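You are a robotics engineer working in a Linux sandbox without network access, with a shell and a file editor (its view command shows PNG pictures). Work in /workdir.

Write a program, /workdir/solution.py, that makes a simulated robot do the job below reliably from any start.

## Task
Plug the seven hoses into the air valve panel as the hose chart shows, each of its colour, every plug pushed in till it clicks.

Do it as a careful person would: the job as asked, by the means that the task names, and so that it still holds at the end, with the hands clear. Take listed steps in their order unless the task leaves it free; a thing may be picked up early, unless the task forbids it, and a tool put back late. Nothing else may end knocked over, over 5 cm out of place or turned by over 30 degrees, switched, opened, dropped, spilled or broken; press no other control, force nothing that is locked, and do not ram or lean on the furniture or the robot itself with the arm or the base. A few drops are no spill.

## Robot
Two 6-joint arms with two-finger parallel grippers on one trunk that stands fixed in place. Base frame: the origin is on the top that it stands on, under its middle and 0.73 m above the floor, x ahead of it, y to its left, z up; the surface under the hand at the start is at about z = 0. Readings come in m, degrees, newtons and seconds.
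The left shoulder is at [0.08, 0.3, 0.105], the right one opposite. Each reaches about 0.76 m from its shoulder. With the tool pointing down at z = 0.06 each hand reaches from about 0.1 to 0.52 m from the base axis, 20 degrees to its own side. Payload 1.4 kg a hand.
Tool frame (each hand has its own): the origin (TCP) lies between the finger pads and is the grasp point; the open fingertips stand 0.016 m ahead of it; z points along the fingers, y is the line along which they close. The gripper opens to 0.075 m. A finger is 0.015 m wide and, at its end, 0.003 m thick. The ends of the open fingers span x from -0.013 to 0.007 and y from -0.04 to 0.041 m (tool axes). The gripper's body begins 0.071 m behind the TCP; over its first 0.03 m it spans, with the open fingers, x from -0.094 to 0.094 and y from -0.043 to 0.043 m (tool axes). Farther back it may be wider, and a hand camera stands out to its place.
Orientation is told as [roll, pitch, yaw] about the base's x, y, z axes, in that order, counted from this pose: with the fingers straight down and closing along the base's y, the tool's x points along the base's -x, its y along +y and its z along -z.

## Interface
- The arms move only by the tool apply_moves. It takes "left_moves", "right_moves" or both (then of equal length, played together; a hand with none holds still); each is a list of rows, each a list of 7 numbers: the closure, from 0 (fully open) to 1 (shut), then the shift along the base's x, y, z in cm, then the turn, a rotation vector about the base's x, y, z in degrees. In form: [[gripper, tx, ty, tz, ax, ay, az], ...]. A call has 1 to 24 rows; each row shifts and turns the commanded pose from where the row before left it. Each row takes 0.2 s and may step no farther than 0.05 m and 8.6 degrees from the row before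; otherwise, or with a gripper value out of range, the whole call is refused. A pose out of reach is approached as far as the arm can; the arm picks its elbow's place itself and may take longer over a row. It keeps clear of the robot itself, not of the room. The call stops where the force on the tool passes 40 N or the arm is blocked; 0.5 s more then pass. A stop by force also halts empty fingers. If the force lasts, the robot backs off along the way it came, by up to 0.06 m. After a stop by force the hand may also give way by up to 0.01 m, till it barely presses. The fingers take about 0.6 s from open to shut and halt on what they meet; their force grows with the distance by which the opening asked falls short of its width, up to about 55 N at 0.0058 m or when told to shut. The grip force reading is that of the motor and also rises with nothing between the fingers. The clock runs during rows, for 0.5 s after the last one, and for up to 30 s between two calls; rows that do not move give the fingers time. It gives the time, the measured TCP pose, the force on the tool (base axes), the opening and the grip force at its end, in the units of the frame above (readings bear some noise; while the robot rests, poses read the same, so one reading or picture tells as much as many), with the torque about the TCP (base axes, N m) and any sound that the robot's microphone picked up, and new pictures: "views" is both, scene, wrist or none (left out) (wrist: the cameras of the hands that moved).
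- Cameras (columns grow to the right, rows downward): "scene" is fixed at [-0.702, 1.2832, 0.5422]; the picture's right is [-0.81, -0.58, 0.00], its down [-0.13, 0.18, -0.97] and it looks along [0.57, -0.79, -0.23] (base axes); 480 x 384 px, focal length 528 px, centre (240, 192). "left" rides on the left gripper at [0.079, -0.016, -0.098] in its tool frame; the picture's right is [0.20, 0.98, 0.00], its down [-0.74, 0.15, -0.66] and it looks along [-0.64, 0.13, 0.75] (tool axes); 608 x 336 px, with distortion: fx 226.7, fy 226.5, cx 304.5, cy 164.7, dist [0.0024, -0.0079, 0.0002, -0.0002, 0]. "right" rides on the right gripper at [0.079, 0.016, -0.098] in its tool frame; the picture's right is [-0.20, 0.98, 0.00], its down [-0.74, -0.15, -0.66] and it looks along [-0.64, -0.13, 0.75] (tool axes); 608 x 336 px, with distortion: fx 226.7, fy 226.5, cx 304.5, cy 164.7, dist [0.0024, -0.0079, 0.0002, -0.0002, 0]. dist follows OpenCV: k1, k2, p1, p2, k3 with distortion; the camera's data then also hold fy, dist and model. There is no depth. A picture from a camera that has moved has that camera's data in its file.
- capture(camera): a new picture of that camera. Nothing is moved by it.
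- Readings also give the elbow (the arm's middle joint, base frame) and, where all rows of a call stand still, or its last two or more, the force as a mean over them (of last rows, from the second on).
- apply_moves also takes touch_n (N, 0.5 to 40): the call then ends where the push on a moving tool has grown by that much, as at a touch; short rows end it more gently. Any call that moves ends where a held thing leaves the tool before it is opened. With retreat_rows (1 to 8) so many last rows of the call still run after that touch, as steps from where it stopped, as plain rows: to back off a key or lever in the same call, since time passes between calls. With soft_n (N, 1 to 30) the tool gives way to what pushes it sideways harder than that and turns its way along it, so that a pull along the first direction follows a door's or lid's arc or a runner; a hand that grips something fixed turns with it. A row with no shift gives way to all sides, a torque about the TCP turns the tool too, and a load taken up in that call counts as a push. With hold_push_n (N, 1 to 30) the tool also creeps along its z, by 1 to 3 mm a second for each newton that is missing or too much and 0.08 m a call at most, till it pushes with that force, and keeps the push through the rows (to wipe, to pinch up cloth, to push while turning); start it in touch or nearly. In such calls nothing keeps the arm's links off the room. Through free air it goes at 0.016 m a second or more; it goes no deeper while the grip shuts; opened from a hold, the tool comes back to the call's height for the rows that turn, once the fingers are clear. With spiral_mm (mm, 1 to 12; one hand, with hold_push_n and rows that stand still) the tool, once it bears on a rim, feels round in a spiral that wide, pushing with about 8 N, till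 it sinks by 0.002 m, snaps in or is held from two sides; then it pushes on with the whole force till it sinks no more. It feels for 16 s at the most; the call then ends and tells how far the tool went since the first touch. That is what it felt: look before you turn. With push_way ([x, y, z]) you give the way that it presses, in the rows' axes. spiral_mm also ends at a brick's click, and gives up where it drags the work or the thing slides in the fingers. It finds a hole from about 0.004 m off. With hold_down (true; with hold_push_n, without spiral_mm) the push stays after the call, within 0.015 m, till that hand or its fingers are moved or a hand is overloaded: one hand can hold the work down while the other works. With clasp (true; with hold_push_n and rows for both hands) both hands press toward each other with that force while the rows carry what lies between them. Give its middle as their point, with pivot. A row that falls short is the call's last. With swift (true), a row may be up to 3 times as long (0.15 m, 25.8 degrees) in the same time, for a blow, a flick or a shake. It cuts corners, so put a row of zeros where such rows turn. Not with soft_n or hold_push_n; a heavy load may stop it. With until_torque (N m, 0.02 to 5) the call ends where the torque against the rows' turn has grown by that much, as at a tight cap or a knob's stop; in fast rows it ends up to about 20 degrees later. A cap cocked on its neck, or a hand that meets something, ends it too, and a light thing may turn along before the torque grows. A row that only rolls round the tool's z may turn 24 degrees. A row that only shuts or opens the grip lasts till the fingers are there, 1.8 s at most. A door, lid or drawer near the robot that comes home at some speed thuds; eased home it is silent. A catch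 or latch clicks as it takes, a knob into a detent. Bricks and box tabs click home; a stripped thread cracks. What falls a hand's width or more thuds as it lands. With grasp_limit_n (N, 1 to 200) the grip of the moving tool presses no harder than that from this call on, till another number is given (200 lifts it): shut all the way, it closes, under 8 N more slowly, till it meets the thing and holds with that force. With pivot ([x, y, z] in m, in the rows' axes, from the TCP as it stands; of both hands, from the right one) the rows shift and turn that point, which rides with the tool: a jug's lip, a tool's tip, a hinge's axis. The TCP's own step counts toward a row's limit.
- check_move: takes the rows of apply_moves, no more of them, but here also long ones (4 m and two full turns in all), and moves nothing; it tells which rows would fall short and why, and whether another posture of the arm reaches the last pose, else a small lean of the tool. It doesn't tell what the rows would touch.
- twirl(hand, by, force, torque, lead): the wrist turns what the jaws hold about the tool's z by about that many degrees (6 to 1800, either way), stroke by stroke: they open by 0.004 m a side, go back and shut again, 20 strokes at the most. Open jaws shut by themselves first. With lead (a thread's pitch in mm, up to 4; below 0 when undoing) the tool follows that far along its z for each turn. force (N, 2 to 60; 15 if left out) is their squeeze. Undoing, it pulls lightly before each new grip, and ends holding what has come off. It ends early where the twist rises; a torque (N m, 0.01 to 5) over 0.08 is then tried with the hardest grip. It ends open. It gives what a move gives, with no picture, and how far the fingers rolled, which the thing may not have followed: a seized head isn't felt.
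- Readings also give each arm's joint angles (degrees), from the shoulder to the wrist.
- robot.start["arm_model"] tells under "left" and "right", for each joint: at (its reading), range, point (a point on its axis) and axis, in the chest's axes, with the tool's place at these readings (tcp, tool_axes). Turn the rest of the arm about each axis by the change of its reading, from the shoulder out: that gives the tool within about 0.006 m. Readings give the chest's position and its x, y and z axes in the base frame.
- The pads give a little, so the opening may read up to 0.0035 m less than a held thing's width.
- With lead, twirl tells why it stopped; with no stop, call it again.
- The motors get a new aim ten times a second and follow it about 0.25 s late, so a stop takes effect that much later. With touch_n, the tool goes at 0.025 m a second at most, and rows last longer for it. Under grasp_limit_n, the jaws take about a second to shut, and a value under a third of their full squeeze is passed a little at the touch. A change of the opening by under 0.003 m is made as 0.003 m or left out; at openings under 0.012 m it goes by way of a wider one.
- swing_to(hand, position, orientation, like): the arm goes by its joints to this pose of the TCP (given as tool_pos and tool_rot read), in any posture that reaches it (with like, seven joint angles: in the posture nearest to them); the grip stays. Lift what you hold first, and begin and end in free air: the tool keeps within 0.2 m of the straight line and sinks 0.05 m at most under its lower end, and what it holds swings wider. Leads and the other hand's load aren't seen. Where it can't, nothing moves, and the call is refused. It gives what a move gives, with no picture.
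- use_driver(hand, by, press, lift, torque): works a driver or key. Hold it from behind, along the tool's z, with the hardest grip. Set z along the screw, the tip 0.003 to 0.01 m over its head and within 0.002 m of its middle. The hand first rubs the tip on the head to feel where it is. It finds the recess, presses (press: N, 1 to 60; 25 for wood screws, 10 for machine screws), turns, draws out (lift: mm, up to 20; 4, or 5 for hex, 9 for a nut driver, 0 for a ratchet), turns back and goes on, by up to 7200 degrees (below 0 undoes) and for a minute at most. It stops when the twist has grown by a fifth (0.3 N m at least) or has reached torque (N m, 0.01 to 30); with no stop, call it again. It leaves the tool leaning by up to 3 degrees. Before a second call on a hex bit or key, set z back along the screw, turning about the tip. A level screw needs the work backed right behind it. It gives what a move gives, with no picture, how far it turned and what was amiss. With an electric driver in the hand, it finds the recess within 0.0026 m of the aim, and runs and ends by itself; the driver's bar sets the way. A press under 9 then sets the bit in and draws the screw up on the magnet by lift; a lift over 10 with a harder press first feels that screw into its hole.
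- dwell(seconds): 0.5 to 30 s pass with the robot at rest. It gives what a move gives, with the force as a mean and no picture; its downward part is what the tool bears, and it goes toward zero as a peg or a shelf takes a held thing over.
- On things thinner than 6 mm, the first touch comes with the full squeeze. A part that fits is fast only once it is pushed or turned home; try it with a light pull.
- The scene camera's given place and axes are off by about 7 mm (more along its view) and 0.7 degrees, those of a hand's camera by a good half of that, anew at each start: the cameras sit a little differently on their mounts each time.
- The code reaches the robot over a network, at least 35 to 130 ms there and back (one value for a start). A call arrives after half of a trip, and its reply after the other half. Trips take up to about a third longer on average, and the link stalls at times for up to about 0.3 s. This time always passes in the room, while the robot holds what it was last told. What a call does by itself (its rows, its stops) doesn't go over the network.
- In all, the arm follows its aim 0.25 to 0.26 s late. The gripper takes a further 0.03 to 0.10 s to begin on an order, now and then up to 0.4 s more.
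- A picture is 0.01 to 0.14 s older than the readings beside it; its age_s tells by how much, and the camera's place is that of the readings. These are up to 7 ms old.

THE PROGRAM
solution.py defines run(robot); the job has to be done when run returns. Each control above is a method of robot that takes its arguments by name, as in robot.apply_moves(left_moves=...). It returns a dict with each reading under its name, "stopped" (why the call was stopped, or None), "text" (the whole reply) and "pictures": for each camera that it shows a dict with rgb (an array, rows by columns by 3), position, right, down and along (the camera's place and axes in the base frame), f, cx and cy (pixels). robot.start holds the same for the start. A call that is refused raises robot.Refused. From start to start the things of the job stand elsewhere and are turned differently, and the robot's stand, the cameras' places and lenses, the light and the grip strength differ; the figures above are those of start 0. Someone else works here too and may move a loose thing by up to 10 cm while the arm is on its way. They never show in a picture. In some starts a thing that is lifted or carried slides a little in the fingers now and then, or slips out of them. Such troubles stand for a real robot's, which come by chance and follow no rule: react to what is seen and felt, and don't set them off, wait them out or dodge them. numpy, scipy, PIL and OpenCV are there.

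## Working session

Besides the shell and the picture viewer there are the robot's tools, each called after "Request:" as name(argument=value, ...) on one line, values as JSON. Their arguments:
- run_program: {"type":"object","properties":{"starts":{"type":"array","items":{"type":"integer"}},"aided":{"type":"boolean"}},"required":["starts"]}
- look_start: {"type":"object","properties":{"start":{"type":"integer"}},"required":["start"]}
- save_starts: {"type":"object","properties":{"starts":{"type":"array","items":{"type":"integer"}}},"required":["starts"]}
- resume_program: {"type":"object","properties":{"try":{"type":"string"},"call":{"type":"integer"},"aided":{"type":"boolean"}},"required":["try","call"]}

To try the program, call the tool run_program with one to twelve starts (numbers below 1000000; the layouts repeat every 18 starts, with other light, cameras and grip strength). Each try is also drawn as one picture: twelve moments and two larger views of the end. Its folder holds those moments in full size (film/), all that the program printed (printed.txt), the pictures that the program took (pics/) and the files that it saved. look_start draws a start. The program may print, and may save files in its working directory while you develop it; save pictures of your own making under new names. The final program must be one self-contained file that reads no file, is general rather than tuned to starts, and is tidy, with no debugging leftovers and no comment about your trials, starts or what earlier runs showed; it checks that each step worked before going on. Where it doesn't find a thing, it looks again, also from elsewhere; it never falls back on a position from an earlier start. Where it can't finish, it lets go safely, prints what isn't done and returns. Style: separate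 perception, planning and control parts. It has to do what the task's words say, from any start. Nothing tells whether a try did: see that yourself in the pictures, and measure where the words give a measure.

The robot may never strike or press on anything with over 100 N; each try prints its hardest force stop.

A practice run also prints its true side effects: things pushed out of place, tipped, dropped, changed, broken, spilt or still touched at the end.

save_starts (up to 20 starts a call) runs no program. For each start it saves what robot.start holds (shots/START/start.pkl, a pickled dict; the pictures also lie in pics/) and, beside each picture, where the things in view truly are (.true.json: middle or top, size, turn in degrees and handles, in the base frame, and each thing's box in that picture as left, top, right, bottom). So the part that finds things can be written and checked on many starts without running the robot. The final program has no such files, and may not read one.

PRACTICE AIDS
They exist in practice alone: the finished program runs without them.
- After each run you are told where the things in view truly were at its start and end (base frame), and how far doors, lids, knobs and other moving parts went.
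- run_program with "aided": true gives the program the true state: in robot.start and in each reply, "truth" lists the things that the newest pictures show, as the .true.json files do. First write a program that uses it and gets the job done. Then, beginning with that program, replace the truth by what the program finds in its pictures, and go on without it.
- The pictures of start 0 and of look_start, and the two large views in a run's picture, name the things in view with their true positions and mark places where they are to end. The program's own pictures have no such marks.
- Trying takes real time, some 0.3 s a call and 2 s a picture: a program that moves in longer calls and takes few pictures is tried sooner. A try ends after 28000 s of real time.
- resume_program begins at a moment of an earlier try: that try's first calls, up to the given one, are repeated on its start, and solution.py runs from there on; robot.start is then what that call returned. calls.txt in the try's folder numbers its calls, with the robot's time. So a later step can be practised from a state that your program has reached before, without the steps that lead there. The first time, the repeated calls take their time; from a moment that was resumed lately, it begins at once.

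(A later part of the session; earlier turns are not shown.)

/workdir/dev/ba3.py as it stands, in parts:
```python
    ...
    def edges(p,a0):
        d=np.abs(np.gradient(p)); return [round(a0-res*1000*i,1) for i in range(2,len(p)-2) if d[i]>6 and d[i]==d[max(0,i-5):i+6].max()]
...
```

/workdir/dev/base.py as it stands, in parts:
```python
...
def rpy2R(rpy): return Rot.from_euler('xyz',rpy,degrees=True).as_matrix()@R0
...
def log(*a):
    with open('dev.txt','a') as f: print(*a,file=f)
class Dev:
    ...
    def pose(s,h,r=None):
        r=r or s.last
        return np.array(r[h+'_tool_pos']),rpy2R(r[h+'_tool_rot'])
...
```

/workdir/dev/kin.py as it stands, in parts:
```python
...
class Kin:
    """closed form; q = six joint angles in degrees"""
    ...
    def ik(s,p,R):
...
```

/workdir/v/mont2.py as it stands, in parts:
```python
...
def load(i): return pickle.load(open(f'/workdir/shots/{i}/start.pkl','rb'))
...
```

```bash
cd /workdir; cat > v/t.py <<'E'
import sys,re; sys.path.insert(0,'dev')
from ba import *
np.set_printoptions(suppress=True,precision=1,linewidth=170,sign=' ',floatmode='fixed')
L=pickle.load(open('runs/004_start2/log.pkl','rb'))
lines=[l for l in open('runs/004_start2/printed.txt') if ' err ' in l]
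last={}
for l,(tag,r) in list(zip(lines,L)):
    h=l.split()[1]; a=re.findall(r'\[([^\]]*)\]',l); e=np.array(a[0].split(),float)/1000; rv=np.array(a[1].split(),float)
    p=np.array(r[h+'_tool_pos']); R=rpy2R(r[h+'_tool_rot']); k=Kin(h)
    qc=k.ik(p-e,Rot.from_rotvec(-rv,degrees=True).as_matrix()@R); q=k.ik(p,R)
    if h in last and (h=='left' or tag[0]=='s'): print(h[0],tag,'dcmd',qc-last[h][0],'dq',q-last[h][1],'q-cmd',q-qc)
    last[h]=(qc,q)
L=pickle.load(open('runs/005_start2/log.pkl','rb'))
print([r['stopped'] for t,r in L if t=='touch0'])
print([ (r['left_tool_pos'],r['left_grip_width']) for t,r in L[:6]])
E
python3 v/t.py
```

```text
l v1 dcmd [ 16.4  35.8 -31.9   7.1  32.5  53.6] dq [ 16.7  34.3 -29.7   5.0  31.6  52.7] q-cmd [-0.3 -1.2  1.5 -1.1 -0.8 -0.7]
l v2 dcmd [  0.4  -4.9   0.6   1.2  -8.4 -16.6] dq [  0.2  -3.0   0.0   1.1  -7.4 -15.7] q-cmd [-0.5  0.7  1.0 -1.2  0.2  0.2]
l v3 dcmd [-4.5  6.6  6.5  1.0 10.2 37.0] dq [-3.6  5.3  4.6  1.3  9.6 36.1] q-cmd [ 0.5 -0.6 -0.9 -0.8 -0.5 -0.7]
l s0 dcmd [-0.7  0.7 -0.8 -0.1 -0.2 -0.7] dq [-0.7  0.3  0.0  0.0  0.0 -0.0] q-cmd [ 0.5 -1.0 -0.1 -0.7 -0.3  0.0]
l s1 dcmd [ 0.6 -0.7  0.7  0.1  0.1  0.7] dq [ 0.2 -0.0  0.2  0.1 -0.0  0.1] q-cmd [ 0.0 -0.3 -0.6 -0.7 -0.4 -0.5]
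l s2 dcmd [-0.6 -0.9  1.0 -0.4 -0.1 -0.6] dq [-0.2 -0.0  0.9 -0.1  0.1 -0.0] q-cmd [ 0.4  0.6 -0.8 -0.4 -0.2  0.0]
l s3 dcmd [ 0.6  0.9 -1.0  0.3  0.1  0.6] dq [ 0.3  0.0 -0.1  0.1  0.0  0.1] q-cmd [ 0.1 -0.3  0.2 -0.7 -0.3 -0.4]
l v4 dcmd [ -5.6 -18.3  13.3  -9.7 -14.8 -45.6] dq [ -5.3 -17.3  11.9  -7.6 -13.9 -44.3] q-cmd [ 0.4  0.7 -1.2  1.4  0.6  0.8]
l v5 dcmd [  5.5  29.7 -36.1  30.9  14.9  70.3] dq [  4.9  27.8 -33.3  28.4  13.8  68.9] q-cmd [-0.2 -1.2  1.6 -1.0 -0.5 -0.6]
l v6 dcmd [ -16.5  -19.9   26.7  -30.7  -35.7 -106.8] dq [ -16.1  -18.0   24.5  -29.8  -34.7 -105.7] q-cmd [ 0.2  0.7 -0.6 -0.1  0.5  0.4]
l v7 dcmd [22.0 16.1 -5.1 -5.7 48.5 80.3] dq [21.6 14.1 -2.9 -6.6 47.2 79.0] q-cmd [-0.2 -1.3  1.6 -1.1 -0.8 -0.9]
l s0 dcmd [-0.6  0.5 -0.6 -0.3 -0.2 -0.7] dq [-0.2  0.6 -0.7  0.2  0.1  0.2] q-cmd [ 0.2 -1.2  1.5 -0.6 -0.5 -0.0]
l s1 dcmd [ 0.6 -0.5  0.6  0.3  0.3  0.7] dq [ 0.3 -0.1  0.1 -0.1  0.1  0.1] q-cmd [-0.2 -0.8  1.0 -1.0 -0.7 -0.6]
l s2 dcmd [-0.4 -0.9  1.2 -0.6 -0.2 -0.5] dq [-0.2 -0.0  0.1 -0.1 -0.0 -0.1] q-cmd [ 0.1  0.1 -0.2 -0.5 -0.5 -0.2]
l s3 dcmd [ 0.4  0.9 -1.2  0.6  0.2  0.5] dq [ 0.2  0.1 -0.0  0.0  0.0  0.1] q-cmd [-0.1 -0.8  1.0 -1.0 -0.7 -0.6]
l v8 dcmd [ -1.0  -4.0 -12.3  31.3 -15.9  13.6] dq [ -0.7  -2.4 -12.3  31.7 -14.6  13.6] q-cmd [ 0.2  0.8  1.0 -0.6  0.6 -0.6]
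l v9 dcmd [ -6.5 -21.3  16.4 -11.3  -7.5 -45.8] dq [ -6.2 -21.6  14.6  -9.6  -7.4 -44.5] q-cmd [ 0.5  0.5 -0.8  1.1  0.7  0.7]
l v10 dcmd [-20.8  -9.2   9.4  -7.6 -41.8 -62.5] dq [-21.1 -10.2   9.8  -9.2 -41.9 -63.2] q-cmd [ 0.2 -0.4 -0.4 -0.5  0.6  0.1]
l home dcmd [-26.7  43.5 -35.2  22.8  31.9  42.7] dq [-26.8  42.7 -33.1  22.2  30.7  41.6] q-cmd [ 0.1 -1.2  1.7 -1.2 -0.7 -1.0]
r s0 dcmd [-0.7  0.6 -0.7  0.0 -0.3 -0.6] dq [-0.2  0.1 -0.9  0.1 -0.4 -0.7] q-cmd [ 0.3  0.8  0.5 -0.2  0.6  0.9]
r s1 dcmd [ 0.7 -0.5  0.7 -0.0  0.2  0.6] dq [ 0.3 -0.1  0.0 -0.0  0.1  0.1] q-cmd [-0.1  1.2 -0.1 -0.2  0.5  0.3]
r s2 dcmd [ 0.5  0.9 -1.2  0.2  0.3  0.5] dq [ 0.3 -0.0 -0.3  0.1 -0.0 -0.0] q-cmd [-0.3  0.3  0.8 -0.4  0.2 -0.1]
r s3 dcmd [-0.4 -1.0  1.2 -0.3 -0.2 -0.4] dq [-0.1 -0.1  0.1  0.0  0.0  0.0] q-cmd [ 0.0  1.2 -0.4 -0.1  0.3  0.2]
r s0 dcmd [-0.7  0.4 -0.5 -0.4 -0.3 -0.8] dq [-0.3  0.1 -0.0 -0.5  0.1 -0.8] q-cmd [ 0.2  0.2 -0.7  1.1 -0.5  0.9]
r s1 dcmd [ 0.7 -0.5  0.5  0.3  0.2  0.8] dq [ 0.3 -0.1  0.0  0.0 -0.0 -0.0] q-cmd [-0.2  0.6 -1.2  0.8 -0.7  0.2]
r s2 dcmd [ 0.4  1.0 -1.2  0.5  0.1  0.4] dq [ 0.3 -0.1  0.1 -0.1  0.1  0.0] q-cmd [-0.3 -0.5  0.2  0.2 -0.8 -0.3]
r s3 dcmd [-0.4 -1.0  1.2 -0.5 -0.1 -0.4] dq [-0.1 -0.0  0.0  0.0 -0.0 -0.0] q-cmd [ 0.0  0.5 -1.1  0.7 -0.7  0.2]
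["stopped in row 12 (left hand): the force on the tool changed by as much as was asked; the commanded pose now lies on the row's line, as far along as the tool got"]
[([0.2779, 0.5582, 0.1009], 0.075), ([0.2775, 0.5586, 0.101], 0.053), ([0.2775, 0.5586, 0.1011], 0.0301), ([0.2778, 0.5587, 0.1012], 0.013), ([0.2778, 0.5589, 0.1012], 0.0), ([0.2778, 0.559, 0.1012], 0.0)]
```

```bash
mkdir -p /workdir/src; cd /workdir; cat > src/a_model.py <<'E'
"""Plugs the seven air hoses into the valve panel as the hose chart shows.

Parts: the known shapes, geometry, perception, planning, control and the job.
Lengths are in metres, joint angles in degrees, other angles in radians.
"""
import copy
import math
from dataclasses import dataclass, field

import cv2
import numpy as np
from scipy.ndimage import map_coordinates
from scipy.spatial import cKDTree
from scipy.spatial.transform import Rotation

# ======================================================================================
# Known shapes
# ======================================================================================

MM = 0.001
UP = np.array([0.0, 0.0, 1.0])
SIDES = ("left", "right")

# The hose chart: colour and the two sockets of each hose.
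CHART = (("red", 11, 13), ("red", 12, 14), ("yellow", 5, 10), ("yellow", 7, 8),
         ("blue", 2, 9), ("blue", 1, 4), ("blue", 3, 6))
COLOURS = ("red", "yellow", "blue")

# The panel in its own frame: x towards the chart, y to the left, z up from the table.
PLATE_TOP, BLOCK_TOP, COLLAR_MID, COLLAR_TOP = 0.0056, 0.032, 0.0367, 0.038
COLLAR_RING, COLLAR_ROUND = 0.00662, 0.00107
SOCKETS = {n: np.array(xy) * MM for n, xy in {
    1: (-82, 42), 2: (-82, 0), 3: (-82, -42), 4: (-35, 135), 5: (10, 135), 6: (-35, -135),
    7: (10, -135), 8: (-2, 66), 9: (-20, 0), 10: (-2, -66), 11: (24, 22), 12: (24, -22),
    13: (95, 125), 14: (95, -5)}.items()}
BUTTONS = np.array([(-79, 132), (-79, -132)]) * MM
PLATE = np.array([-128.4, 131.6, -174.8, 174.8]) * MM
BLOCKS = np.array([(-104.9, 27.8, 100.2, 162.2), (-104.9, 27.8, -162.2, -100.2),
                   (-42.9, 45.8, -89.6, 89.6), (-104.9, -52.3, -67.6, 67.6),
                   (71.7, 117.4, 95.3, 144.5), (71.7, 117.4, -24.5, 24.5)]) * MM
# Cylinder, piston rod and brass valve as boxes (x0, x1, y0, y1, z0, z1).
FITTINGS = np.array([(81, 108, 24, 96, 0, 32), (91, 98, -78, -24, 0, 23),
                     (80, 109, -130, -72, 0, 35), (44, 140, -130, -105, 0, 33)]) * MM

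# The plug along its axis, from the middle of the hexagonal body towards the stem.
BODY_HALF, BODY_FLAT, STEM_END, STEM_RADIUS = 0.012, 0.0065, 0.026, 0.003
CONE_END, CONE_RADII, HOSE_RADIUS = -0.020, (0.0042, 0.0026), 0.002

# Outline of the two fingers as the left camera sees them (tool frame, fingers shut).
# The right gripper is the mirror image.
FINGER_OUTLINES = (
    np.array([(-46.9, -1.2, -42.3), (-11.2, -0.1, 13.7), (6.8, 0.3, 16.2), (7.0, -2.6, 14.2),
              (7.2, -7.2, -12.1), (9.1, -23.7, -55.3), (9.2, -23.7, -63.0),
              (-10.4, -23.3, -63.4)]) * MM,
    np.array([(-44.6, 0.6, -37.3), (-5.5, 0.3, 14.7), (7.2, 0.3, 14.8), (7.2, 3.0, 14.5),
              (7.2, 7.8, -11.9), (7.9, 22.7, -49.5), (8.2, 22.5, -71.7)]) * MM)
FULL_OPENING = 0.075
E
cat > src/b_geometry.py <<'E'


# ======================================================================================
# Geometry
# ======================================================================================

def unit(v):
    return v / np.maximum(np.linalg.norm(v, axis=-1, keepdims=True), 1e-12)


def turn(rotvec):
    return cv2.Rodrigues(np.asarray(rotvec, float))[0]


def turn_between(R_from, R_to):
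    return Rotation.from_matrix(R_to @ R_from.T).as_rotvec()


def heading(angle):
    return np.array([math.cos(angle), math.sin(angle), 0.0])


def skew(v):
    return np.array([[0, -v[2], v[1]], [v[2], 0, -v[0]], [-v[1], v[0], 0]])


@dataclass
class Pose:
    p: np.ndarray
    R: np.ndarray

    def __matmul__(self, other):
        return Pose(self.p + self.R @ other.p, self.R @ other.R)

    def inverse(self):
        return Pose(-self.R.T @ self.p, self.R.T)

    def apply(self, points):
        return np.asarray(points) @ self.R.T + self.p

    def local(self, points):
        return (np.asarray(points) - self.p) @ self.R

    def shifted(self, shift):
        return Pose(self.p + shift, self.R)

    def moved(self, twist):
        return Pose(self.p + twist[:3], turn(twist[3:]) @ self.R)

    def twist_to(self, other):
        return np.r_[other.p - self.p, turn_between(self.R, other.R)]


def box_distance(points, boxes):
    """Signed distance from each point to each box (x0, x1, y0, y1, z0, z1)."""
    gap = np.maximum(boxes[:, 0::2] - points[:, None], points[:, None] - boxes[:, 1::2])
    return np.linalg.norm(np.maximum(gap, 0), axis=2) + np.minimum(gap.max(2), 0)


def hidden_by(boxes, eye, points):
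    """Which points lie behind one of the boxes, seen from the eye."""
    ray = points - eye
    ray = np.where(np.abs(ray) < 1e-9, 1e-9, ray)[:, None]
    near, far = (boxes[:, 0::2] - eye) / ray, (boxes[:, 1::2] - eye) / ray
    enter, leave = np.minimum(near, far).max(2), np.maximum(near, far).min(2)
    return ((enter < leave) & (enter < 1) & (leave > 0)).any(1)


def panel_boxes(shrink=0.0):
    """Everything solid on the panel, in its frame."""
    blocks = np.c_[BLOCKS, np.zeros(len(BLOCKS)), np.full(len(BLOCKS), BLOCK_TOP)]
    buttons = [(x - 0.014, x + 0.014, y - 0.014, y + 0.014, 0, BLOCK_TOP + 0.009)
               for x, y in BUTTONS]
    return np.vstack([blocks, FITTINGS, buttons]) + shrink * np.array([1, -1, 1, -1, 0, -1])


class Kinematics:
    """Closed-form model of one arm: base yaw, three pitch joints, wrist yaw and roll."""

    UPPER, FORE, BEND, WRIST, HAND, ASIDE, SHOULDER = 0.264, 0.2522, 0.2402, 0.074, 0.1662, 0.044, 0.02

    def __init__(self, side, model, chest):
        self.sign = 1 if side == "left" else -1
        self.base = np.array(chest) + [model["point"][0][0], model["point"][0][1], model["point"][1][2]]
        self.low, self.high = np.delete(np.array(model["range"]), 2, axis=0).T

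    def chain(self, q):
        """The tool's pose, and a point on each joint's axis with that axis."""
        a = np.radians(q)
        out = heading(-self.sign * a[0])
        across = np.array([-out[1], out[0], 0.0])

        def pitched(angle):
            return math.sin(angle) * out + math.cos(angle) * UP

        shoulder = self.base + self.SHOULDER * out
        elbow = shoulder + self.UPPER * pitched(a[1])
        wrist = elbow + self.FORE * pitched(a[1] + a[2] - self.BEND)
        pitch, yaw, roll = a[1] + a[2] + a[3], self.sign * (a[4] - math.pi / 2), -self.sign * a[5]
        hub = wrist + self.WRIST * pitched(pitch)
        x0 = pitched(pitch + math.pi / 2)
        z = math.cos(yaw) * pitched(pitch) + math.sin(yaw) * across
        y0 = math.cos(yaw) * across - math.sin(yaw) * pitched(pitch)
        x = math.cos(roll) * x0 + math.sin(roll) * y0
        y = math.cos(roll) * y0 - math.sin(roll) * x0
        tool = Pose(hub + self.HAND * z + self.ASIDE * x, np.array([x, y, z]).T)
        axes = np.array([-self.sign * UP, across, across, across, -self.sign * x0, -self.sign * z])
        return tool, np.array([self.base, shoulder, elbow, wrist, hub, hub]), axes

    def forward(self, q):
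        return self.chain(q)[0]

    def inverse(self, tool):
        x, z = tool.R[:, 0], tool.R[:, 2]
        hub = tool.p - self.HAND * z - self.ASIDE * x - self.base
        swing = math.atan2(hub[1], hub[0])
        out = heading(swing)
        across = np.array([-out[1], out[0], 0.0])
        pitch = math.atan2(z @ out, z[2]) % (2 * math.pi)
        yaw = math.asin(max(-1.0, min(1.0, z @ across)))
        r = math.hypot(hub[0], hub[1]) - self.SHOULDER - self.WRIST * math.sin(pitch)
        h = hub[2] - self.WRIST * math.cos(pitch)
        cos_elbow = (r * r + h * h - self.UPPER ** 2 - self.FORE ** 2) / (2 * self.UPPER * self.FORE)
        if abs(cos_elbow) >= 1:
            return None
        bend = math.acos(cos_elbow)
        lift = math.atan2(r, h) - math.atan2(self.FORE * math.sin(bend), self.UPPER + self.FORE * cos_elbow)
        x0 = math.cos(pitch) * out - math.sin(pitch) * UP
        y0 = math.cos(yaw) * across - math.sin(yaw) * (math.sin(pitch) * out + math.cos(pitch) * UP)
        roll = math.atan2(x @ y0, x @ x0)
        elbow = bend + self.BEND
        return np.degrees([-self.sign * swing, lift, elbow, pitch - lift - elbow,
                           self.sign * yaw + math.pi / 2, -self.sign * roll])

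    def margin(self, q):
        """Degrees to the nearest joint limit or to the stretched elbow."""
        if q is None:
            return -90.0
        return float(min((q - self.low).min(), (self.high - q).min(), q[2] - 26))

    def gravity_torques(self, q):
        tool, at, axes = self.chain(q)
        masses = ((1, 1.3, (at[1] + at[2]) / 2), (2, 1.0, (at[2] + at[3]) / 2),
                  (3, 0.45, (at[3] + at[4]) / 2), (4, 1.0, at[4] + 0.05 * tool.R[:, 2]))
        torques = np.zeros(6)
        for link, mass, centre in masses:
            lever = centre - at[:link + 1]
            torques[:link + 1] += 9.81 * mass * (lever[:, 0] * axes[:link + 1, 1]
                                                 - lever[:, 1] * axes[:link + 1, 0])
        return torques


class View:
    """One picture with the lens and the pose (right, down, along) of its camera."""

    def __init__(self, picture):
        self.rgb = np.ascontiguousarray(picture["rgb"][..., :3])
        self.grey = cv2.GaussianBlur(self.rgb.astype(np.float32).mean(2), (0, 0), 0.5)
        u, _, vt = np.linalg.svd(np.column_stack([picture["right"], picture["down"], picture["along"]]))
        self.pose = Pose(np.array(picture["position"], float), u @ vt)
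        self.focal = np.array([picture["f"], picture.get("fy", picture["f"])])
        self.centre = np.array([picture["cx"], picture["cy"]])
        self.dist = np.array(picture.get("dist", np.zeros(5)), float)
        self.size = np.array(self.grey.shape[::-1])
        self.blocked = np.zeros(self.grey.shape, bool)

    def at(self, pose):
        other = copy.copy(self)
        other.pose = pose
        return other

    def _distortion(self, x, y):
        k1, k2, p1, p2, k3 = self.dist
        r2 = np.minimum(x * x + y * y, 4.0)
        gain = r2 * (k1 + r2 * (k2 + r2 * k3))
        return (x * gain + 2 * p1 * x * y + p2 * (r2 + 2 * x * x),
                y * gain + 2 * p2 * x * y + p1 * (r2 + 2 * y * y))

    def project(self, points):
        local = self.pose.local(points)
        depth = np.maximum(local[..., 2], 1e-3)
        x, y = np.clip(local[..., 0] / depth, -20, 20), np.clip(local[..., 1] / depth, -20, 20)
        dx, dy = self._distortion(x, y)
        return np.stack([x + dx, y + dy], -1) * self.focal + self.centre

    def rays(self, pixels):
        seen = (np.asarray(pixels, float) - self.centre) / self.focal
        x, y = seen[..., 0], seen[..., 1]
        for _ in range(4):
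            dx, dy = self._distortion(x, y)
            x, y = seen[..., 0] - dx, seen[..., 1] - dy
        return unit(np.stack([x, y, np.ones_like(x)], -1) @ self.pose.R.T)

    def on_level(self, pixels, z):
        rays = self.rays(pixels)
        return self.pose.p + rays * ((z - self.pose.p[2]) / np.minimum(rays[..., 2], -1e-3))[..., None]

    def depth(self, points):
        return self.pose.local(points)[..., 2]

    def shows(self, points, border=3):
        """Which points lie in the picture and not behind the gripper."""
        pixels = self.project(points)
        inside = ((pixels >= border) & (pixels <= self.size - 1 - border)).all(-1)
        index = np.clip(np.rint(pixels), 0, self.size - 1).astype(int)
        return inside & (self.depth(points) > 0.02) & ~self.blocked[index[..., 1], index[..., 0]]

    def sample(self, image, points):
        pixels = self.project(points)
        return map_coordinates(image, [pixels[..., 1], pixels[..., 0]], order=1, mode="nearest")
E
cat > src/c_track.py <<'E'


# ======================================================================================
# Perception: edges, the gripper and the panel
# ======================================================================================

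def edge_normals(view, points, tangents, outward):
    """Picture positions of edge points and the unit normals that point outward there."""
    pixels = view.project(points)
    along = view.project(points + 1e-4 * tangents) - pixels
    normals = unit(np.stack([-along[:, 1], along[:, 0]], 1))
    side = ((view.project(points + 1e-4 * outward) - pixels) * normals).sum(1)
    return pixels, normals * np.where(side < 0, -1, 1)[:, None]


def find_edges(image, pixels, normals, reach):
    """Offset and strength of the steepest rise of the image along each normal."""
    steps = np.arange(-reach - 1, reach + 1.01, 0.5)
    along = np.stack([-normals[:, 1], normals[:, 0]], 1)
    line = pixels[:, None] + steps[:, None] * normals[:, None]
    profile = sum(map_coordinates(image, (line + k * along[:, None]).T[::-1], order=1, mode="nearest").T
                  for k in (-0.7, 0.0, 0.7)) / 3
    slope = profile[:, 2:] - profile[:, :-2]
    best = (slope[:, 1:-1] * (1 - 0.4 * (steps[2:-2] / reach) ** 2)).argmax(1) + 1
    before, peak, after = (slope[np.arange(len(slope)), best + k] for k in (-1, 0, 1))
    fraction = np.clip(0.5 * (before - after) / np.minimum(before - 2 * peak + after, -1e-6), -1, 1)
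    return steps[best + 1] + 0.5 * fraction, peak * (np.abs(fraction) < 1)


def best_shift(image, pixels, normals, reach, cap):
    """The shift of the whole outline that lays it on the most rising edges."""
    smooth = cv2.GaussianBlur(image, (0, 0), 1.2)
    gy, gx = np.gradient(smooth)
    grid = np.arange(-reach, reach + 1, 1 if reach < 10 else 2)
    shifts = np.stack(np.meshgrid(grid, grid), -1).reshape(-1, 2)
    spots = np.clip(np.rint(pixels).astype(int) + shifts[:, None], 0, np.array(image.shape[::-1]) - 1)
    x, y = spots[..., 0], spots[..., 1]
    rise = gx[y, x] * normals[:, 0] + gy[y, x] * normals[:, 1]
    return shifts[np.clip(rise, -cap, cap).sum(1).argmax()]


def robust_step(residual, x, prior_information, scale, noise):
    """A few Gauss-Newton steps on pixel residuals; also returns what the picture alone tells."""
    steps = np.eye(len(x)) * 1e-6
    errors = residual(x)
    jacobian = np.stack([(residual(x + step) - errors) / 1e-6 for step in steps], 1)
    change = np.zeros(len(x))
    for _ in range(6):
        weights = 1 / (1 + ((errors + jacobian @ change) / scale) ** 2) ** 2 / noise ** 2
        information = jacobian.T @ (weights[:, None] * jacobian)
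        change = -np.linalg.solve(information + prior_information,
                                  jacobian.T @ (weights * errors) + prior_information @ x)
    return x + change, information, errors + jacobian @ change


def fit_camera(view, image, outline, covariance, reaches, least_rise, shift_reach):
    """Moves the camera so that a known outline falls on the picture's edges.

    outline(view) gives points, tangents and the directions in which the image gets brighter.
    Returns the twist, its information, and which outline points found their edge.
    """
    prior, twist = np.linalg.inv(covariance), np.zeros(6)
    information, matched = np.zeros((6, 6)), np.zeros(0, bool)
    for reach in (None,) * (shift_reach > 3) + tuple(reaches):
        current = view.at(view.pose.moved(twist))
        points, tangents, outward = outline(current)
        if len(points) < 12:
            return twist, np.zeros((6, 6)), np.zeros(len(points), bool)
        pixels, normals = edge_normals(current, points, tangents, outward)
        if reach is None:
            found = np.ones(len(points), bool)
            targets = pixels + best_shift(image, pixels, normals, shift_reach, least_rise)
        else:
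            offsets, rise = find_edges(image, pixels, normals, reach)
            found, targets = rise > least_rise, pixels + offsets[:, None] * normals

        def residual(t):
            return ((view.at(view.pose.moved(t)).project(points) - targets) * normals).sum(1)[found]

        scale = 50.0 if reach is None else 0.35 * reach + 0.1
        twist, information, errors = robust_step(residual, twist, prior, scale, 20.0 if reach is None else 0.7)
        matched = found.copy()
        matched[found] = np.abs(errors) < 0.7
    return twist, information, matched


def finger_outline(side, opening):
    """Edge points of both fingers in the tool frame."""
    mirror = np.array([1, 1 if side == "left" else -1, 1])
    points, tangents, outward = [], [], []
    for sign, corners in zip((-1, 1), FINGER_OUTLINES):
        corners = corners + [0, sign * opening / 2, 0]
        inner = corners.mean(0)
        for k, (a, b) in enumerate(zip(corners, corners[1:])):
            count = {1: 3, 2: 1}.get(k, 10)
            for t in np.arange(1, count + 1) / (count + 1):
                points.append(a + t * (b - a))
                tangents.append(unit(b - a))
                outward.append(points[-1] - inner)
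    return np.array(points) * mirror, np.array(tangents) * mirror, np.array(outward) * mirror


def gripper_mask(view, side, opening, grow=3):
    """The pixels that the gripper covers; the view's pose is given in the tool frame."""
    mirror = np.array([1, 1 if side == "left" else -1, 1])
    roots = (np.array([(-10, -24, -100), (-60, 0, -70)]), np.array([(8, 23, -100), (8, -36, -80), (-3, -36, -66),
                                                                    (-60, 0, -66)]))
    shapes = [np.vstack([corners, root * MM]) + [0, sign * opening / 2, 0]
              for sign, corners, root in zip((-1, 1), FINGER_OUTLINES, roots)]
    shapes.append(np.array([(-25, -46, -66), (-25, 46, -66), (8, 46, -100), (8, -46, -100)]) * MM)
    mask = np.zeros(view.grey.shape, np.uint8)
    for shape in shapes:
        cv2.fillPoly(mask, [np.rint(view.project(shape * mirror)).astype(np.int32)], 1)
    return cv2.dilate(mask, np.ones((2 * grow + 1,) * 2, np.uint8)) > 0


def panel_outline(eye, filled=()):
    """Edge points of the panel that an eye at this place in the panel's frame can see."""
    points, tangents, outward = [], [], []
    for rectangle in (*BLOCKS, PLATE):
        is_plate = rectangle is PLATE
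        for k, level in enumerate(rectangle):
            axis, sign = k // 2, 2 * (k % 2) - 1
            if is_plate and (k == 0 or (eye[axis] - level) * sign > 0):
                continue
            start, end = rectangle[2 - 2 * axis:4 - 2 * axis]
            for t in np.arange(start + 0.005, end - 0.004, 0.009):
                point = np.array([level, level, PLATE_TOP if is_plate else BLOCK_TOP])
                point[1 - axis] = t
                points.append(point)
                tangents.append(np.eye(3)[1 - axis])
                outward.append(np.eye(3)[axis] * (sign if is_plate else -sign))
    radial = np.array([heading(a) for a in np.arange(12) * math.pi / 6])
    around = np.cross(UP, radial)
    for number, place in SOCKETS.items():
        if number not in filled:
            ring = np.r_[place, COLLAR_MID] + COLLAR_RING * radial
            normals = unit(np.cross(around, ring - eye))
            normals *= np.sign((normals * radial).sum(1))[:, None]
            points += list(ring + COLLAR_ROUND * normals)
            tangents += list(around)
            outward += list(normals)
    points = np.array(points)
    plugs = [(x - 0.008, x + 0.008, y - 0.008, y + 0.008, 0, 0.07) for x, y in (SOCKETS[n] for n in filled)]
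    seen = ~hidden_by(np.vstack([panel_boxes(0.0008), *plugs]), eye, points)
    return points[seen], np.array(tangents)[seen], np.array(outward)[seen]


def track_panel(view, covariance, filled=()):
    """Corrects a view, given in the panel's frame, by the panel's edges."""
    coloured = cv2.dilate((view.colours.max(0) > 0.5).astype(np.float32), np.ones((3, 3), np.uint8))

    def outline(current):
        points, tangents, outward = panel_outline(current.pose.p, filled)
        keep = current.shows(points) & (current.sample(coloured, points) < 0.3)
        return points[keep], tangents[keep], outward[keep]

    distance = max(np.linalg.norm(view.pose.p), 0.12)
    spread = math.sqrt(np.trace(covariance[:3, :3]) / distance ** 2 + np.trace(covariance[3:, 3:]))
    shift_reach = int(min(2 * spread * view.focal[0], 36))
    reaches = (8, 6, 4, 3, 2, 2) if shift_reach > 12 else (4, 3, 2, 2)
    return fit_camera(view, view.grey, outline, covariance, reaches, 7.0, shift_reach)


class Calibration:
    """Kalman filter for where the panel, the tools and the hand cameras truly are.

    Its state: the panel's x, y and yaw, and for each arm the joints' offsets, their sag under
    gravity, the camera's place on its mount and a rest that fades as the arm moves on.
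    """

    SPREADS = np.r_[[0.03] * 6, [0.002] * 6, [0.003] * 3, [0.006] * 3, [0.0004] * 3, [0.0018] * 6]
    OFFSET, SAG, MOUNT, DRIFT, SLACK = slice(0, 6), slice(6, 12), slice(12, 18), slice(18, 21), slice(21, 27)

    def __init__(self, kinematics, mounts):
        self.kinematics, self.mounts = kinematics, mounts
        self.state = np.zeros(3 + 2 * len(self.SPREADS))
        self.covariance = np.diag(np.r_[0.015, 0.015, 0.05, self.SPREADS, self.SPREADS] ** 2)
        self.last_q = {}

    def _span(self, side):
        first = 3 + SIDES.index(side) * len(self.SPREADS)
        return slice(first, first + len(self.SPREADS))

    @property
    def panel(self):
        return Pose(np.r_[self.state[:2], 0.0], turn(UP * self.state[2]))

    def mount(self, side):
        return self.mounts[side].moved(self.state[self._span(side)][self.MOUNT])

    def _joint_error(self, side, q):
        x = self.state[self._span(side)]
        return np.degrees(x[self.OFFSET] + x[self.SLACK] + x[self.SAG] * self.kinematics[side].gravity_torques(q))

    def tool(self, side, q):
        """The tool's true pose at these joint readings."""
        drift = self.state[self._span(side)][self.DRIFT]
        return self.kinematics[side].forward(q + self._joint_error(side, q)).shifted(drift)

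    def joints(self, side, tool):
        """The joint readings at which the tool truly has this pose, or None."""
        q = self.kinematics[side].inverse(tool.shifted(-self.state[self._span(side)][self.DRIFT]))
        return None if q is None else q - self._joint_error(side, q - self._joint_error(side, q))

    def camera(self, side, q):
        return self.tool(side, q) @ self.mount(side)

    def arm_moved(self, side, q):
        travel = np.abs(q - self.last_q.get(side, q)).max()
        self.last_q[side] = q
        rest = np.arange(self.DRIFT.start, self.SLACK.stop)
        index, keep = self._span(side).start + rest, math.exp(-travel / 30)
        self.state[index] *= keep
        self.covariance[index] *= keep
        self.covariance[:, index] *= keep
        self.covariance[index, index] += (1 - keep ** 2) * self.SPREADS[rest] ** 2

    def _update(self, jacobian, twist, information, floor):
        """Takes in a fitted twist; the fit had this filter's own spread as its prior."""
        spread = jacobian @ self.covariance @ jacobian.T
        evidence = (information + np.linalg.inv(spread)) @ twist
        soften = np.linalg.inv(np.eye(6) + information @ np.diag(np.repeat(floor, 3) ** 2))
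        information, evidence = soften @ information, soften @ evidence
        gain = self.covariance @ jacobian.T @ np.linalg.inv(np.eye(6) + information @ spread)
        self.state += gain @ evidence
        self.covariance -= gain @ information @ jacobian @ self.covariance
        self.covariance = (self.covariance + self.covariance.T) / 2

    def see_fingers(self, side, view, opening):
        """Learns the camera's place on its mount from the open fingers."""
        jacobian = np.zeros((6, len(self.state)))
        jacobian[:, self._span(side)][:, self.MOUNT] = np.eye(6)
        spread = jacobian @ self.covariance @ jacobian.T
        outline, mount = finger_outline(side, opening), self.mount(side)
        image = 250 * np.log(view.grey + 150)
        starts = [np.zeros(6)] + [s * np.sqrt(np.diag(spread)) * (np.arange(6) == k)
                                  for k in range(3) for s in (-1.5, 1.5)]
        fits = []
        for start in starts:
            twist, _, matched = fit_camera(view.at(mount.moved(start)), image, lambda _: outline, spread,
                                           (12, 8, 5, 3, 2), 6.0, 0)
            fits.append((matched.mean(), start + twist))
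            if matched.mean() > 0.85:
                break
        share, twist = max(fits, key=lambda fit: fit[0])
        if share < 0.6:
            return False
        _, information, _ = fit_camera(view.at(mount.moved(twist)), image, lambda _: outline, spread, (2,), 6.0, 0)
        self._update(jacobian, twist, information, (1e-4, 1e-3))
        return True

    def see_panel(self, side, q, view, filled):
        """Learns from the panel's edges in a hand camera's picture; returns how many matched."""
        panel, tool, camera = self.panel, self.tool(side, q), self.camera(side, q)
        _, at, axes = self.kinematics[side].chain(q)
        by_joint = np.vstack([np.cross(axes, camera.p - at).T, axes.T])
        jacobian = np.zeros((6, len(self.state)))
        jacobian[:2, :2] = -np.eye(2)
        jacobian[:, 2] = -np.r_[np.cross(UP, camera.p - panel.p), UP]
        jacobian[:, self._span(side)] = np.hstack([
            by_joint, by_joint * self.kinematics[side].gravity_torques(q), np.kron(np.eye(2), tool.R),
            np.eye(6)[:, :3], by_joint])
        jacobian = np.kron(np.eye(2), panel.R.T) @ jacobian
        spread = jacobian @ self.covariance @ jacobian.T
        twist, information, matched = track_panel(view.at(panel.inverse() @ camera), spread, filled)
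        if matched.sum() < 45 or matched.mean() < 0.45:
            return 0
        self._update(jacobian, twist, information, (1e-4, 4e-4))
        return int(matched.sum())
E
cat > v/t.py <<'E'
import pickle,numpy as np,cv2
np.set_printoptions(suppress=True,precision=2,linewidth=170)
# colour statistics of plugs / table over starts
import json
exec(open('src/a_model.py').read()+open('src/b_geometry.py').read())
for i in range(18):
    s=pickle.load(open(f'shots/{i}/start.pkl','rb')); o=[]
    for h in SIDES:
        rgb=s['pictures'][h]['rgb']; hsv=cv2.cvtColor(rgb,cv2.COLOR_RGB2HSV).astype(int)
        t=np.median(rgb[:120].reshape(-1,3),0); o.append(t.astype(int))
        for m in ((hsv[...,1]>150)&((hsv[...,0]<6)|(hsv[...,0]>172)),(hsv[...,1]>160)&(abs(hsv[...,0]-24)<6),(hsv[...,1]>130)&(abs(hsv[...,0]-108)<8)):
            m[150:]=0; m&=hsv[...,2]>60
            if m.sum()>150: o.append(np.median(rgb[m],0).astype(int))
    if i%2==0: print(i,*o)
E
python3 v/t.py
```

```text
0 [162 139 108] [139  48  38] [168 130  45] [161 140 109] [151 116  40] [ 51  77 123]
2 [187 173 150] [139  50  45] [170 161 137] [180 153  50] [ 56  96 166]
4 [155 143 121] [132  48  41] [176 146  43] [174 159 133] [212 174  57] [ 67 104 168]
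6 [134 123 103] [89 26 21] [142 117  39] [188 170 142] [176 144  54] [ 62 103 171]
8 [193 173 151] [155  55  49] [206 165  57] [180 159 136] [178 142  55] [ 64  99 166]
10 [137 129 115] [124  48  42] [199 194 171] [218 184  47] [ 54 106 190]
12 [184 168 138] [144  55  45] [193 159  44] [204 180 144] [184 148  55] [ 74 107 162]
14 [180 160 136] [135  50  43] [195 156  53] [201 177 151] [191 153  57] [ 73 111 184]
16 [183 166 141] [176 154 126] [226 183  70]
```

```bash
cd /workdir; python3 - <<'E'
s=open('src/b_geometry.py').read()
s=s.replace('''        self.blocked = np.zeros(self.grey.shape, bool)
''','''        self.blocked = np.zeros(self.grey.shape, bool)
        red, green, blue = cv2.GaussianBlur(self.rgb.astype(np.float32), (0, 0), 0.5).transpose(2, 0, 1)
        # tints mix linearly at an edge; colours tell from 0 to 1 how surely a pixel is of a hose
        self.tints = np.array([red - 1.2 * green, green - 1.2 * blue, blue - np.maximum(red, 0.6 * green)])
        self.colours = np.clip(self.tints / (np.array([red, green, blue]) + 12) / 0.46, 0, 1)
''')
open('src/b_geometry.py','w').write(s)
E
cat > src/d_plug.py <<'E'


# ======================================================================================
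# Perception: plugs and hoses
# ======================================================================================

def plug_pose(centre, axis):
    """A plug's frame: z from the hose towards the stem, x as far up as it can be."""
    z = unit(np.asarray(axis, float))
    y = unit(np.cross(z, UP if abs(z[2]) < 0.95 else [1.0, 0.0, 0.0]))
    return Pose(np.asarray(centre, float), np.column_stack([np.cross(y, z), y, z]))


def plug_outline(view, pose):
    """Points (in the plug's frame) on the outline of its coloured part, with tangents and normals."""
    ring = np.array([heading(a) for a in np.radians(np.arange(30, 390, 60))]) / math.cos(math.pi / 6)
    corners = np.vstack([ring * radius + UP * z for radius, z in BODY_RINGS])
    pixels = view.project(pose.apply(corners))
    hull = cv2.convexHull(pixels.astype(np.float32), returnPoints=False)[:, 0]
    points, tangents = [], []
    for a, b in zip(hull, np.roll(hull, -1)):
        count = int(np.linalg.norm(corners[b] - corners[a]) / 0.0018 + 0.5)
        points += [corners[a] + (corners[b] - corners[a]) * (k + 0.5) / count for k in range(count)]
        tangents += [unit(corners[b] - corners[a])] * count
    points, tangents = np.array(points), np.array(tangents)
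    eye = pose.local(view.pose.p)
    aside = unit(np.cross(UP, eye))
    front = points[:, 2] > 0
    clear = np.abs(points @ aside) > np.where(front, (STEM_RADIUS + 0.0006) * (eye[2] > -0.2 * np.linalg.norm(eye)),
                                              CONE_RADII[0] + 0.0006)
    points, tangents = points[clear], tangents[clear]
    outward = points.copy()
    if abs(unit(eye)[2]) < 0.6:
        for sign in (-1, 1):
            root, end = sign * aside * CONE_RADII[0] - UP * BODY_HALF, sign * aside * CONE_RADII[1] + UP * CONE_END
            cone = root + np.outer((0.5, 0.65, 0.8), end - root)
            points, tangents = np.vstack([points, cone]), np.vstack([tangents, [unit(end - root)] * 3])
            outward = np.vstack([outward, [sign * aside] * 3])
    return points, tangents, outward


def fit_plug(views, colour, guess, spread, reaches=(4, 3, 2, 2), hides=None):
    """Fits the plug's outline to one or more views.

    spread is the guess's standard error in the plug's own frame (shift, then turn).
    Returns the pose, the share of its outline that met an edge, and the fit's covariance.
    """
    prior, twist = np.diag(1 / np.asarray(spread) ** 2), np.zeros(6)
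    channel = COLOURS.index(colour)

    def pose_at(t):
        return guess @ Pose(t[:3], turn(t[3:]))

    for reach in reaches:
        pose, marks, count = pose_at(twist), [], 0
        for view in views:
            points, tangents, outward = plug_outline(view, pose)
            world = pose.apply(points)
            keep = view.shows(world) & (True if hides is None else ~hides(view, world))
            if not keep.any():
                continue
            pixels, normals = edge_normals(view, world[keep], tangents[keep] @ pose.R.T, -outward[keep] @ pose.R.T)
            offsets, rise = find_edges(view.tints[channel], pixels, normals, reach)
            found = rise > max(3.0, 0.2 * np.percentile(rise, 80))
            marks.append((view, points[keep][found], (pixels + offsets[:, None] * normals)[found], normals[found]))
            count += keep.sum()
        if sum(len(mark[1]) for mark in marks) < 8:
            return guess, 0.0, np.linalg.inv(prior)

        def residual(t):
            moved = pose_at(t)
            return np.concatenate([((view.project(moved.apply(points)) - targets) * normals).sum(1)
                                   for view, points, targets, normals in marks])

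        twist, information, errors = robust_step(residual, twist, prior, 0.5 * reach + 0.2, 0.5)
    return pose_at(twist), float((np.abs(errors) < 0.7).sum() / max(count, 20)), np.linalg.inv(information + prior)
E
cat >> src/a_model.py <<'E'
BODY_RINGS = ((0.0058, 0.012), (0.0065, 0.0112), (0.0065, -0.0112), (0.0058, -0.012))
E
cat > dev/lib.py <<'E'
import pickle,glob,sys,time,json
exec(''.join(open(f).read() for f in sorted(glob.glob('/workdir/src/[a-f]_*.py'))))
np.set_printoptions(suppress=True,precision=2,linewidth=170)
def rq(r,h): return np.delete(np.array(r[h+'_joint angles']),2)
def rpose(r,h): return Pose(np.array(r[h+'_tool_pos']),Rotation.from_euler('xyz',r[h+'_tool_rot'],degrees=True).as_matrix()@np.diag([-1.,1,-1]))
E
cat > v/t.py <<'E'
exec(open('dev/lib.py').read())
s=pickle.load(open('shots/2/start.pkl','rb'))
kin={h:Kinematics(h,s['arm_model'][h],s['chest position']) for h in SIDES}
cal=Calibration(kin,{h:rpose(s,h).inverse()@View(s['pictures'][h]).pose for h in SIDES})
for h in SIDES:
    t=time.time(); print(cal.see_fingers(h,View(s['pictures'][h]),0.075),cal.state[cal._span(h)][12:18]*1000,time.time()-t)
cal.state[:3]=0.365,0.025,0.01
V=[]
for tag,r in pickle.load(open('runs/004_start2/log.pkl','rb')):
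    for h,P in r['pictures'].items():
        v=View(P); q=kin[h].inverse(rpose(r,h)); cal.arm_moved(h,q)
        v.blocked=gripper_mask(v.at(cal.mount(h)),h,0.075)
        c0=cal.camera(h,q); p0=cal.panel; t=time.time(); n=cal.see_panel(h,q,v,()); t=time.time()-t
        e=(p0.inverse()@c0).twist_to(cal.panel.inverse()@cal.camera(h,q))
        if tag[0]=='v' and int(tag[1:])%2==0 or n==0: print(h,tag,n,e[:3]*1000,np.degrees(e[3:]),cal.state[:3]*1000,'%.2f'%t)
        V.append((v.at(cal.panel.inverse()@cal.camera(h,q)),r['truth']))
pickle.dump(([(v.rgb,v.pose.p,v.pose.R,v.blocked,t) for v,t in V],cal.state),open('v/VV.pkl','wb'))
for c,ctr,ax in (('blue',[0.195,0.161],[0,-1]),('yellow',[0.281,0.24],[-.2,-1]),('yellow',[0.324,0.251],[-.2,-1]),('red',[0.422,0.269],[-.1,-1]),('red',[0.466,0.263],[-.1,-1]),('blue',[0.309,-0.253],[0,1]),('yellow',[0.399,-0.247],[.2,1])):
    g=plug_pose([*ctr,0.0065],[*ax,0]); g=g.shifted(-0.003*g.R[:,2])
    vs=[v.at(cal.panel@v.pose) for v,t in V]; vs=[v for v in vs if v.shows(g.p,15) and v.depth(g.p)<0.3]
    p,sc,C=fit_plug(vs,c,g,[.005]*3+[.2]*3,(5,4,3,2,2,2))
    print(c,len(vs),(p.p+0.003*p.R[:,2]-[*ctr,0])*1000,p.R[:,2],p.R[:,0],sc)
E
python3 v/t.py
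```

```text
True [ 3.84 -5.08  0.06  0.79  0.96  1.04] 0.030308008193969727
True [-0.41 -2.34  0.9   0.82 -1.8   0.56] 0.01652669906616211
left v0 344 [-7.83 -3.68 -0.88] [ 0.03 -1.51  2.82] [368.91  23.22 -23.02] 0.08
left v2 321 [-0.67 -0.26 -0.02] [0.14 0.02 0.13] [372.99  21.7   -5.8 ] 0.02
left v4 370 [-0.66 -0.5   0.09] [ 0.05 -0.02 -0.19] [374.36  23.92   1.38] 0.02
left v6 266 [-1.1  -1.86  0.84] [ 0.06  0.08 -0.14] [373.24  24.2    1.43] 0.03
left v8 327 [-1.22 -0.29 -0.2 ] [ 0.07 -0.03 -0.15] [372.89  24.94   2.75] 0.02
left v10 232 [-0.91 -0.21  0.73] [-0.16  0.06 -0.1 ] [373.46  24.96   2.68] 0.02
right v0 346 [ 4.33  8.59 -5.4 ] [ 0.58 -0.45 -0.35] [372.29  23.56  -1.59] 0.07
right v2 244 [ 1.53 -1.13  1.35] [ 0.15 -0.04 -0.24] [371.16  21.42  -5.36] 0.03
right v4 278 [-1.61  0.83  1.99] [ 0.32 -0.2   0.14] [370.92  20.52  -6.  ] 0.02
right v6 316 [ 1.29 -0.41 -0.71] [-0.01  0.04 -0.15] [370.87  20.37  -6.07] 0.02
right v8 259 [-0.73  0.02  1.07] [-0.01 -0.24  0.21] [371.01  20.2   -5.38] 0.03
right v10 336 [-0.06  0.69  0.51] [ 0.04 -0.19  0.11] [370.91  20.19  -5.77] 0.02
blue 5 [ 2.62  2.27 10.32] [-0.25 -0.85  0.47] [0.07 0.47 0.88] 0.28421052631578947
yellow 13 [ 8.32 10.29  1.38] [-0.02 -0.96  0.27] [-0.26  0.26  0.93] 0.7044534412955465
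yellow 7 [8.57 5.92 3.6 ] [-0.04 -0.97  0.22] [-0.37  0.22  0.9 ] 0.7310606060606061
red 14 [7.57 0.24 5.02] [-0.23 -0.97  0.07] [-0.4   0.16  0.9 ] 0.7873134328358209
red 10 [ 8.59 -0.27  4.78] [-0.2  -0.98  0.03] [ 0.49 -0.07  0.87] 0.9015151515151515
blue 7 [ 5.14 -1.19  3.93] [0.   1.   0.04] [-0.2  -0.04  0.98] 0.9207547169811321
yellow 6 [ 5.93 -1.32  4.39] [0.15 0.99 0.06] [ 0.36 -0.11  0.93] 0.9541666666666667
```

```bash
cd /workdir; cat > v/t.py <<'E'
exec(open('dev/lib.py').read())
s=pickle.load(open('shots/2/start.pkl','rb'))
kin={h:Kinematics(h,s['arm_model'][h],s['chest position']) for h in SIDES}
cal=Calibration(kin,{h:rpose(s,h).inverse()@View(s['pictures'][h]).pose for h in SIDES})
for h in SIDES: cal.see_fingers(h,View(s['pictures'][h]),0.075)
cal.state[:3]=0.365,0.025,0.01
V=[]
for run in ('004','003'):
  for tag,r in pickle.load(open(f'runs/{run}_start2/log.pkl','rb')):
    for h,P in r['pictures'].items():
        if h=='scene' or h+'_tool_pos' not in r or tag[0]=='s': continue
        v=View(P); q=kin[h].inverse(rpose(r,h)); cal.arm_moved(h,q)
        v.blocked=gripper_mask(v.at(cal.mount(h)),h,r[h+'_grip_width'])
        n=cal.see_panel(h,q,v,())
        if n>150: V.append(v.at(cal.panel.inverse()@cal.camera(h,q)))
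T=Pose(np.array([0.3645,0.021,0]),turn(UP*-0.005))
V=[v.at(T@v.pose) for v in V]
PL=[]
for c,ctr,ax in (('blue',[0.195,0.161],[0,-1]),('yellow',[0.281,0.24],[-.2,-1]),('yellow',[0.324,0.251],[-.2,-1]),('red',[0.422,0.269],[-.1,-1]),('red',[0.466,0.263],[-.1,-1]),('blue',[0.309,-0.253],[0,1]),('blue',[0.354,-0.254],[0,1]),('yellow',[0.399,-0.247],[.2,1])):
    g=plug_pose([*ctr,0.005],[*ax,0]); g=g.shifted(-0.003*g.R[:,2])
    vs=[v for v in V if v.shows(g.p,15) and v.depth(g.p)<0.27]
    p,sc,C=max((fit_plug(vs,c,g@Pose(np.zeros(3),turn(UP*a)),[.003]*3+[.1,.02,.3],(7,5,4,3,2,2,2)) for a in (0,0.5)),key=lambda x:x[1])
    print(c,len(vs),(p.p+0.003*p.R[:,2]-[*ctr,0])*1000,p.R[:,2],np.degrees(np.arctan2(p.R[2,1],p.R[2,0])),sc); PL.append((c,p,vs))
tiles=[]
for c,p,vs in PL[:6]:
  for v in sorted(vs,key=lambda v:v.depth(p.p))[:2]:
    p1,sc,C=fit_plug([v],c,p,[.001]*3+[.02,.02,.1])
    u=np.rint(v.project(p1.p)).astype(int); im=cv2.resize(cv2.getRectSubPix(v.rgb,(100,70),tuple(map(float,u-0.5))),None,fx=4,fy=4,interpolation=cv2.INTER_CUBIC)
    pts=np.vstack([plug_outline(v,p1)[0],[0,0,STEM_END],[0,0,CONE_END]])
    for q in (v.project(p1.apply(pts))-u+[50.5,35.5])*4-0.5: cv2.circle(im,tuple(np.rint(q).astype(int)),1,(0,255,0),-1)
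    cv2.putText(im,'%.2f %.3f'%(sc,v.depth(p.p)),(0,12),0,0.4,(0,0,0)); tiles.append(im)
cv2.imwrite('v/a.png',np.vstack([np.hstack(tiles[k:k+4]) for k in (0,4,8)])[...,::-1])
pickle.dump([(c,p.p,p.R) for c,p,vs in PL],open('v/pl.pkl','wb'))
E
python3 v/t.py
```

```text
blue 5 [-0.13  1.04  5.51] [ 0.04 -1.    0.  ] 18.49025130104355 0.6965174129353234
yellow 3 [1.11 7.23 2.95] [ 0.02 -0.97  0.24] -74.77156338447111 0.6491228070175439
yellow 5 [0.74 0.23 5.59] [ 0.2  -0.98  0.05] -13.509927691650034 0.6621004566210046
red 7 [ 0.25 -0.09  5.34] [-0.14 -0.99  0.  ] -20.310368075679975 0.8200692041522492
red 5 [ 0.76 -0.23  5.3 ] [-0.14 -0.99 -0.01] -27.640909339335195 0.8447488584474886
blue 3 [-1.39  0.31  4.42] [0.02 1.   0.02] 10.039026279173353 0.9122807017543859
blue 3 [-1.43  0.92  4.85] [-0.01  1.    0.03] -44.82953019911261 0.9557522123893806
yellow 0 [0. 0. 5.] [0.2  0.98 0.  ] 0.0 0.0
```

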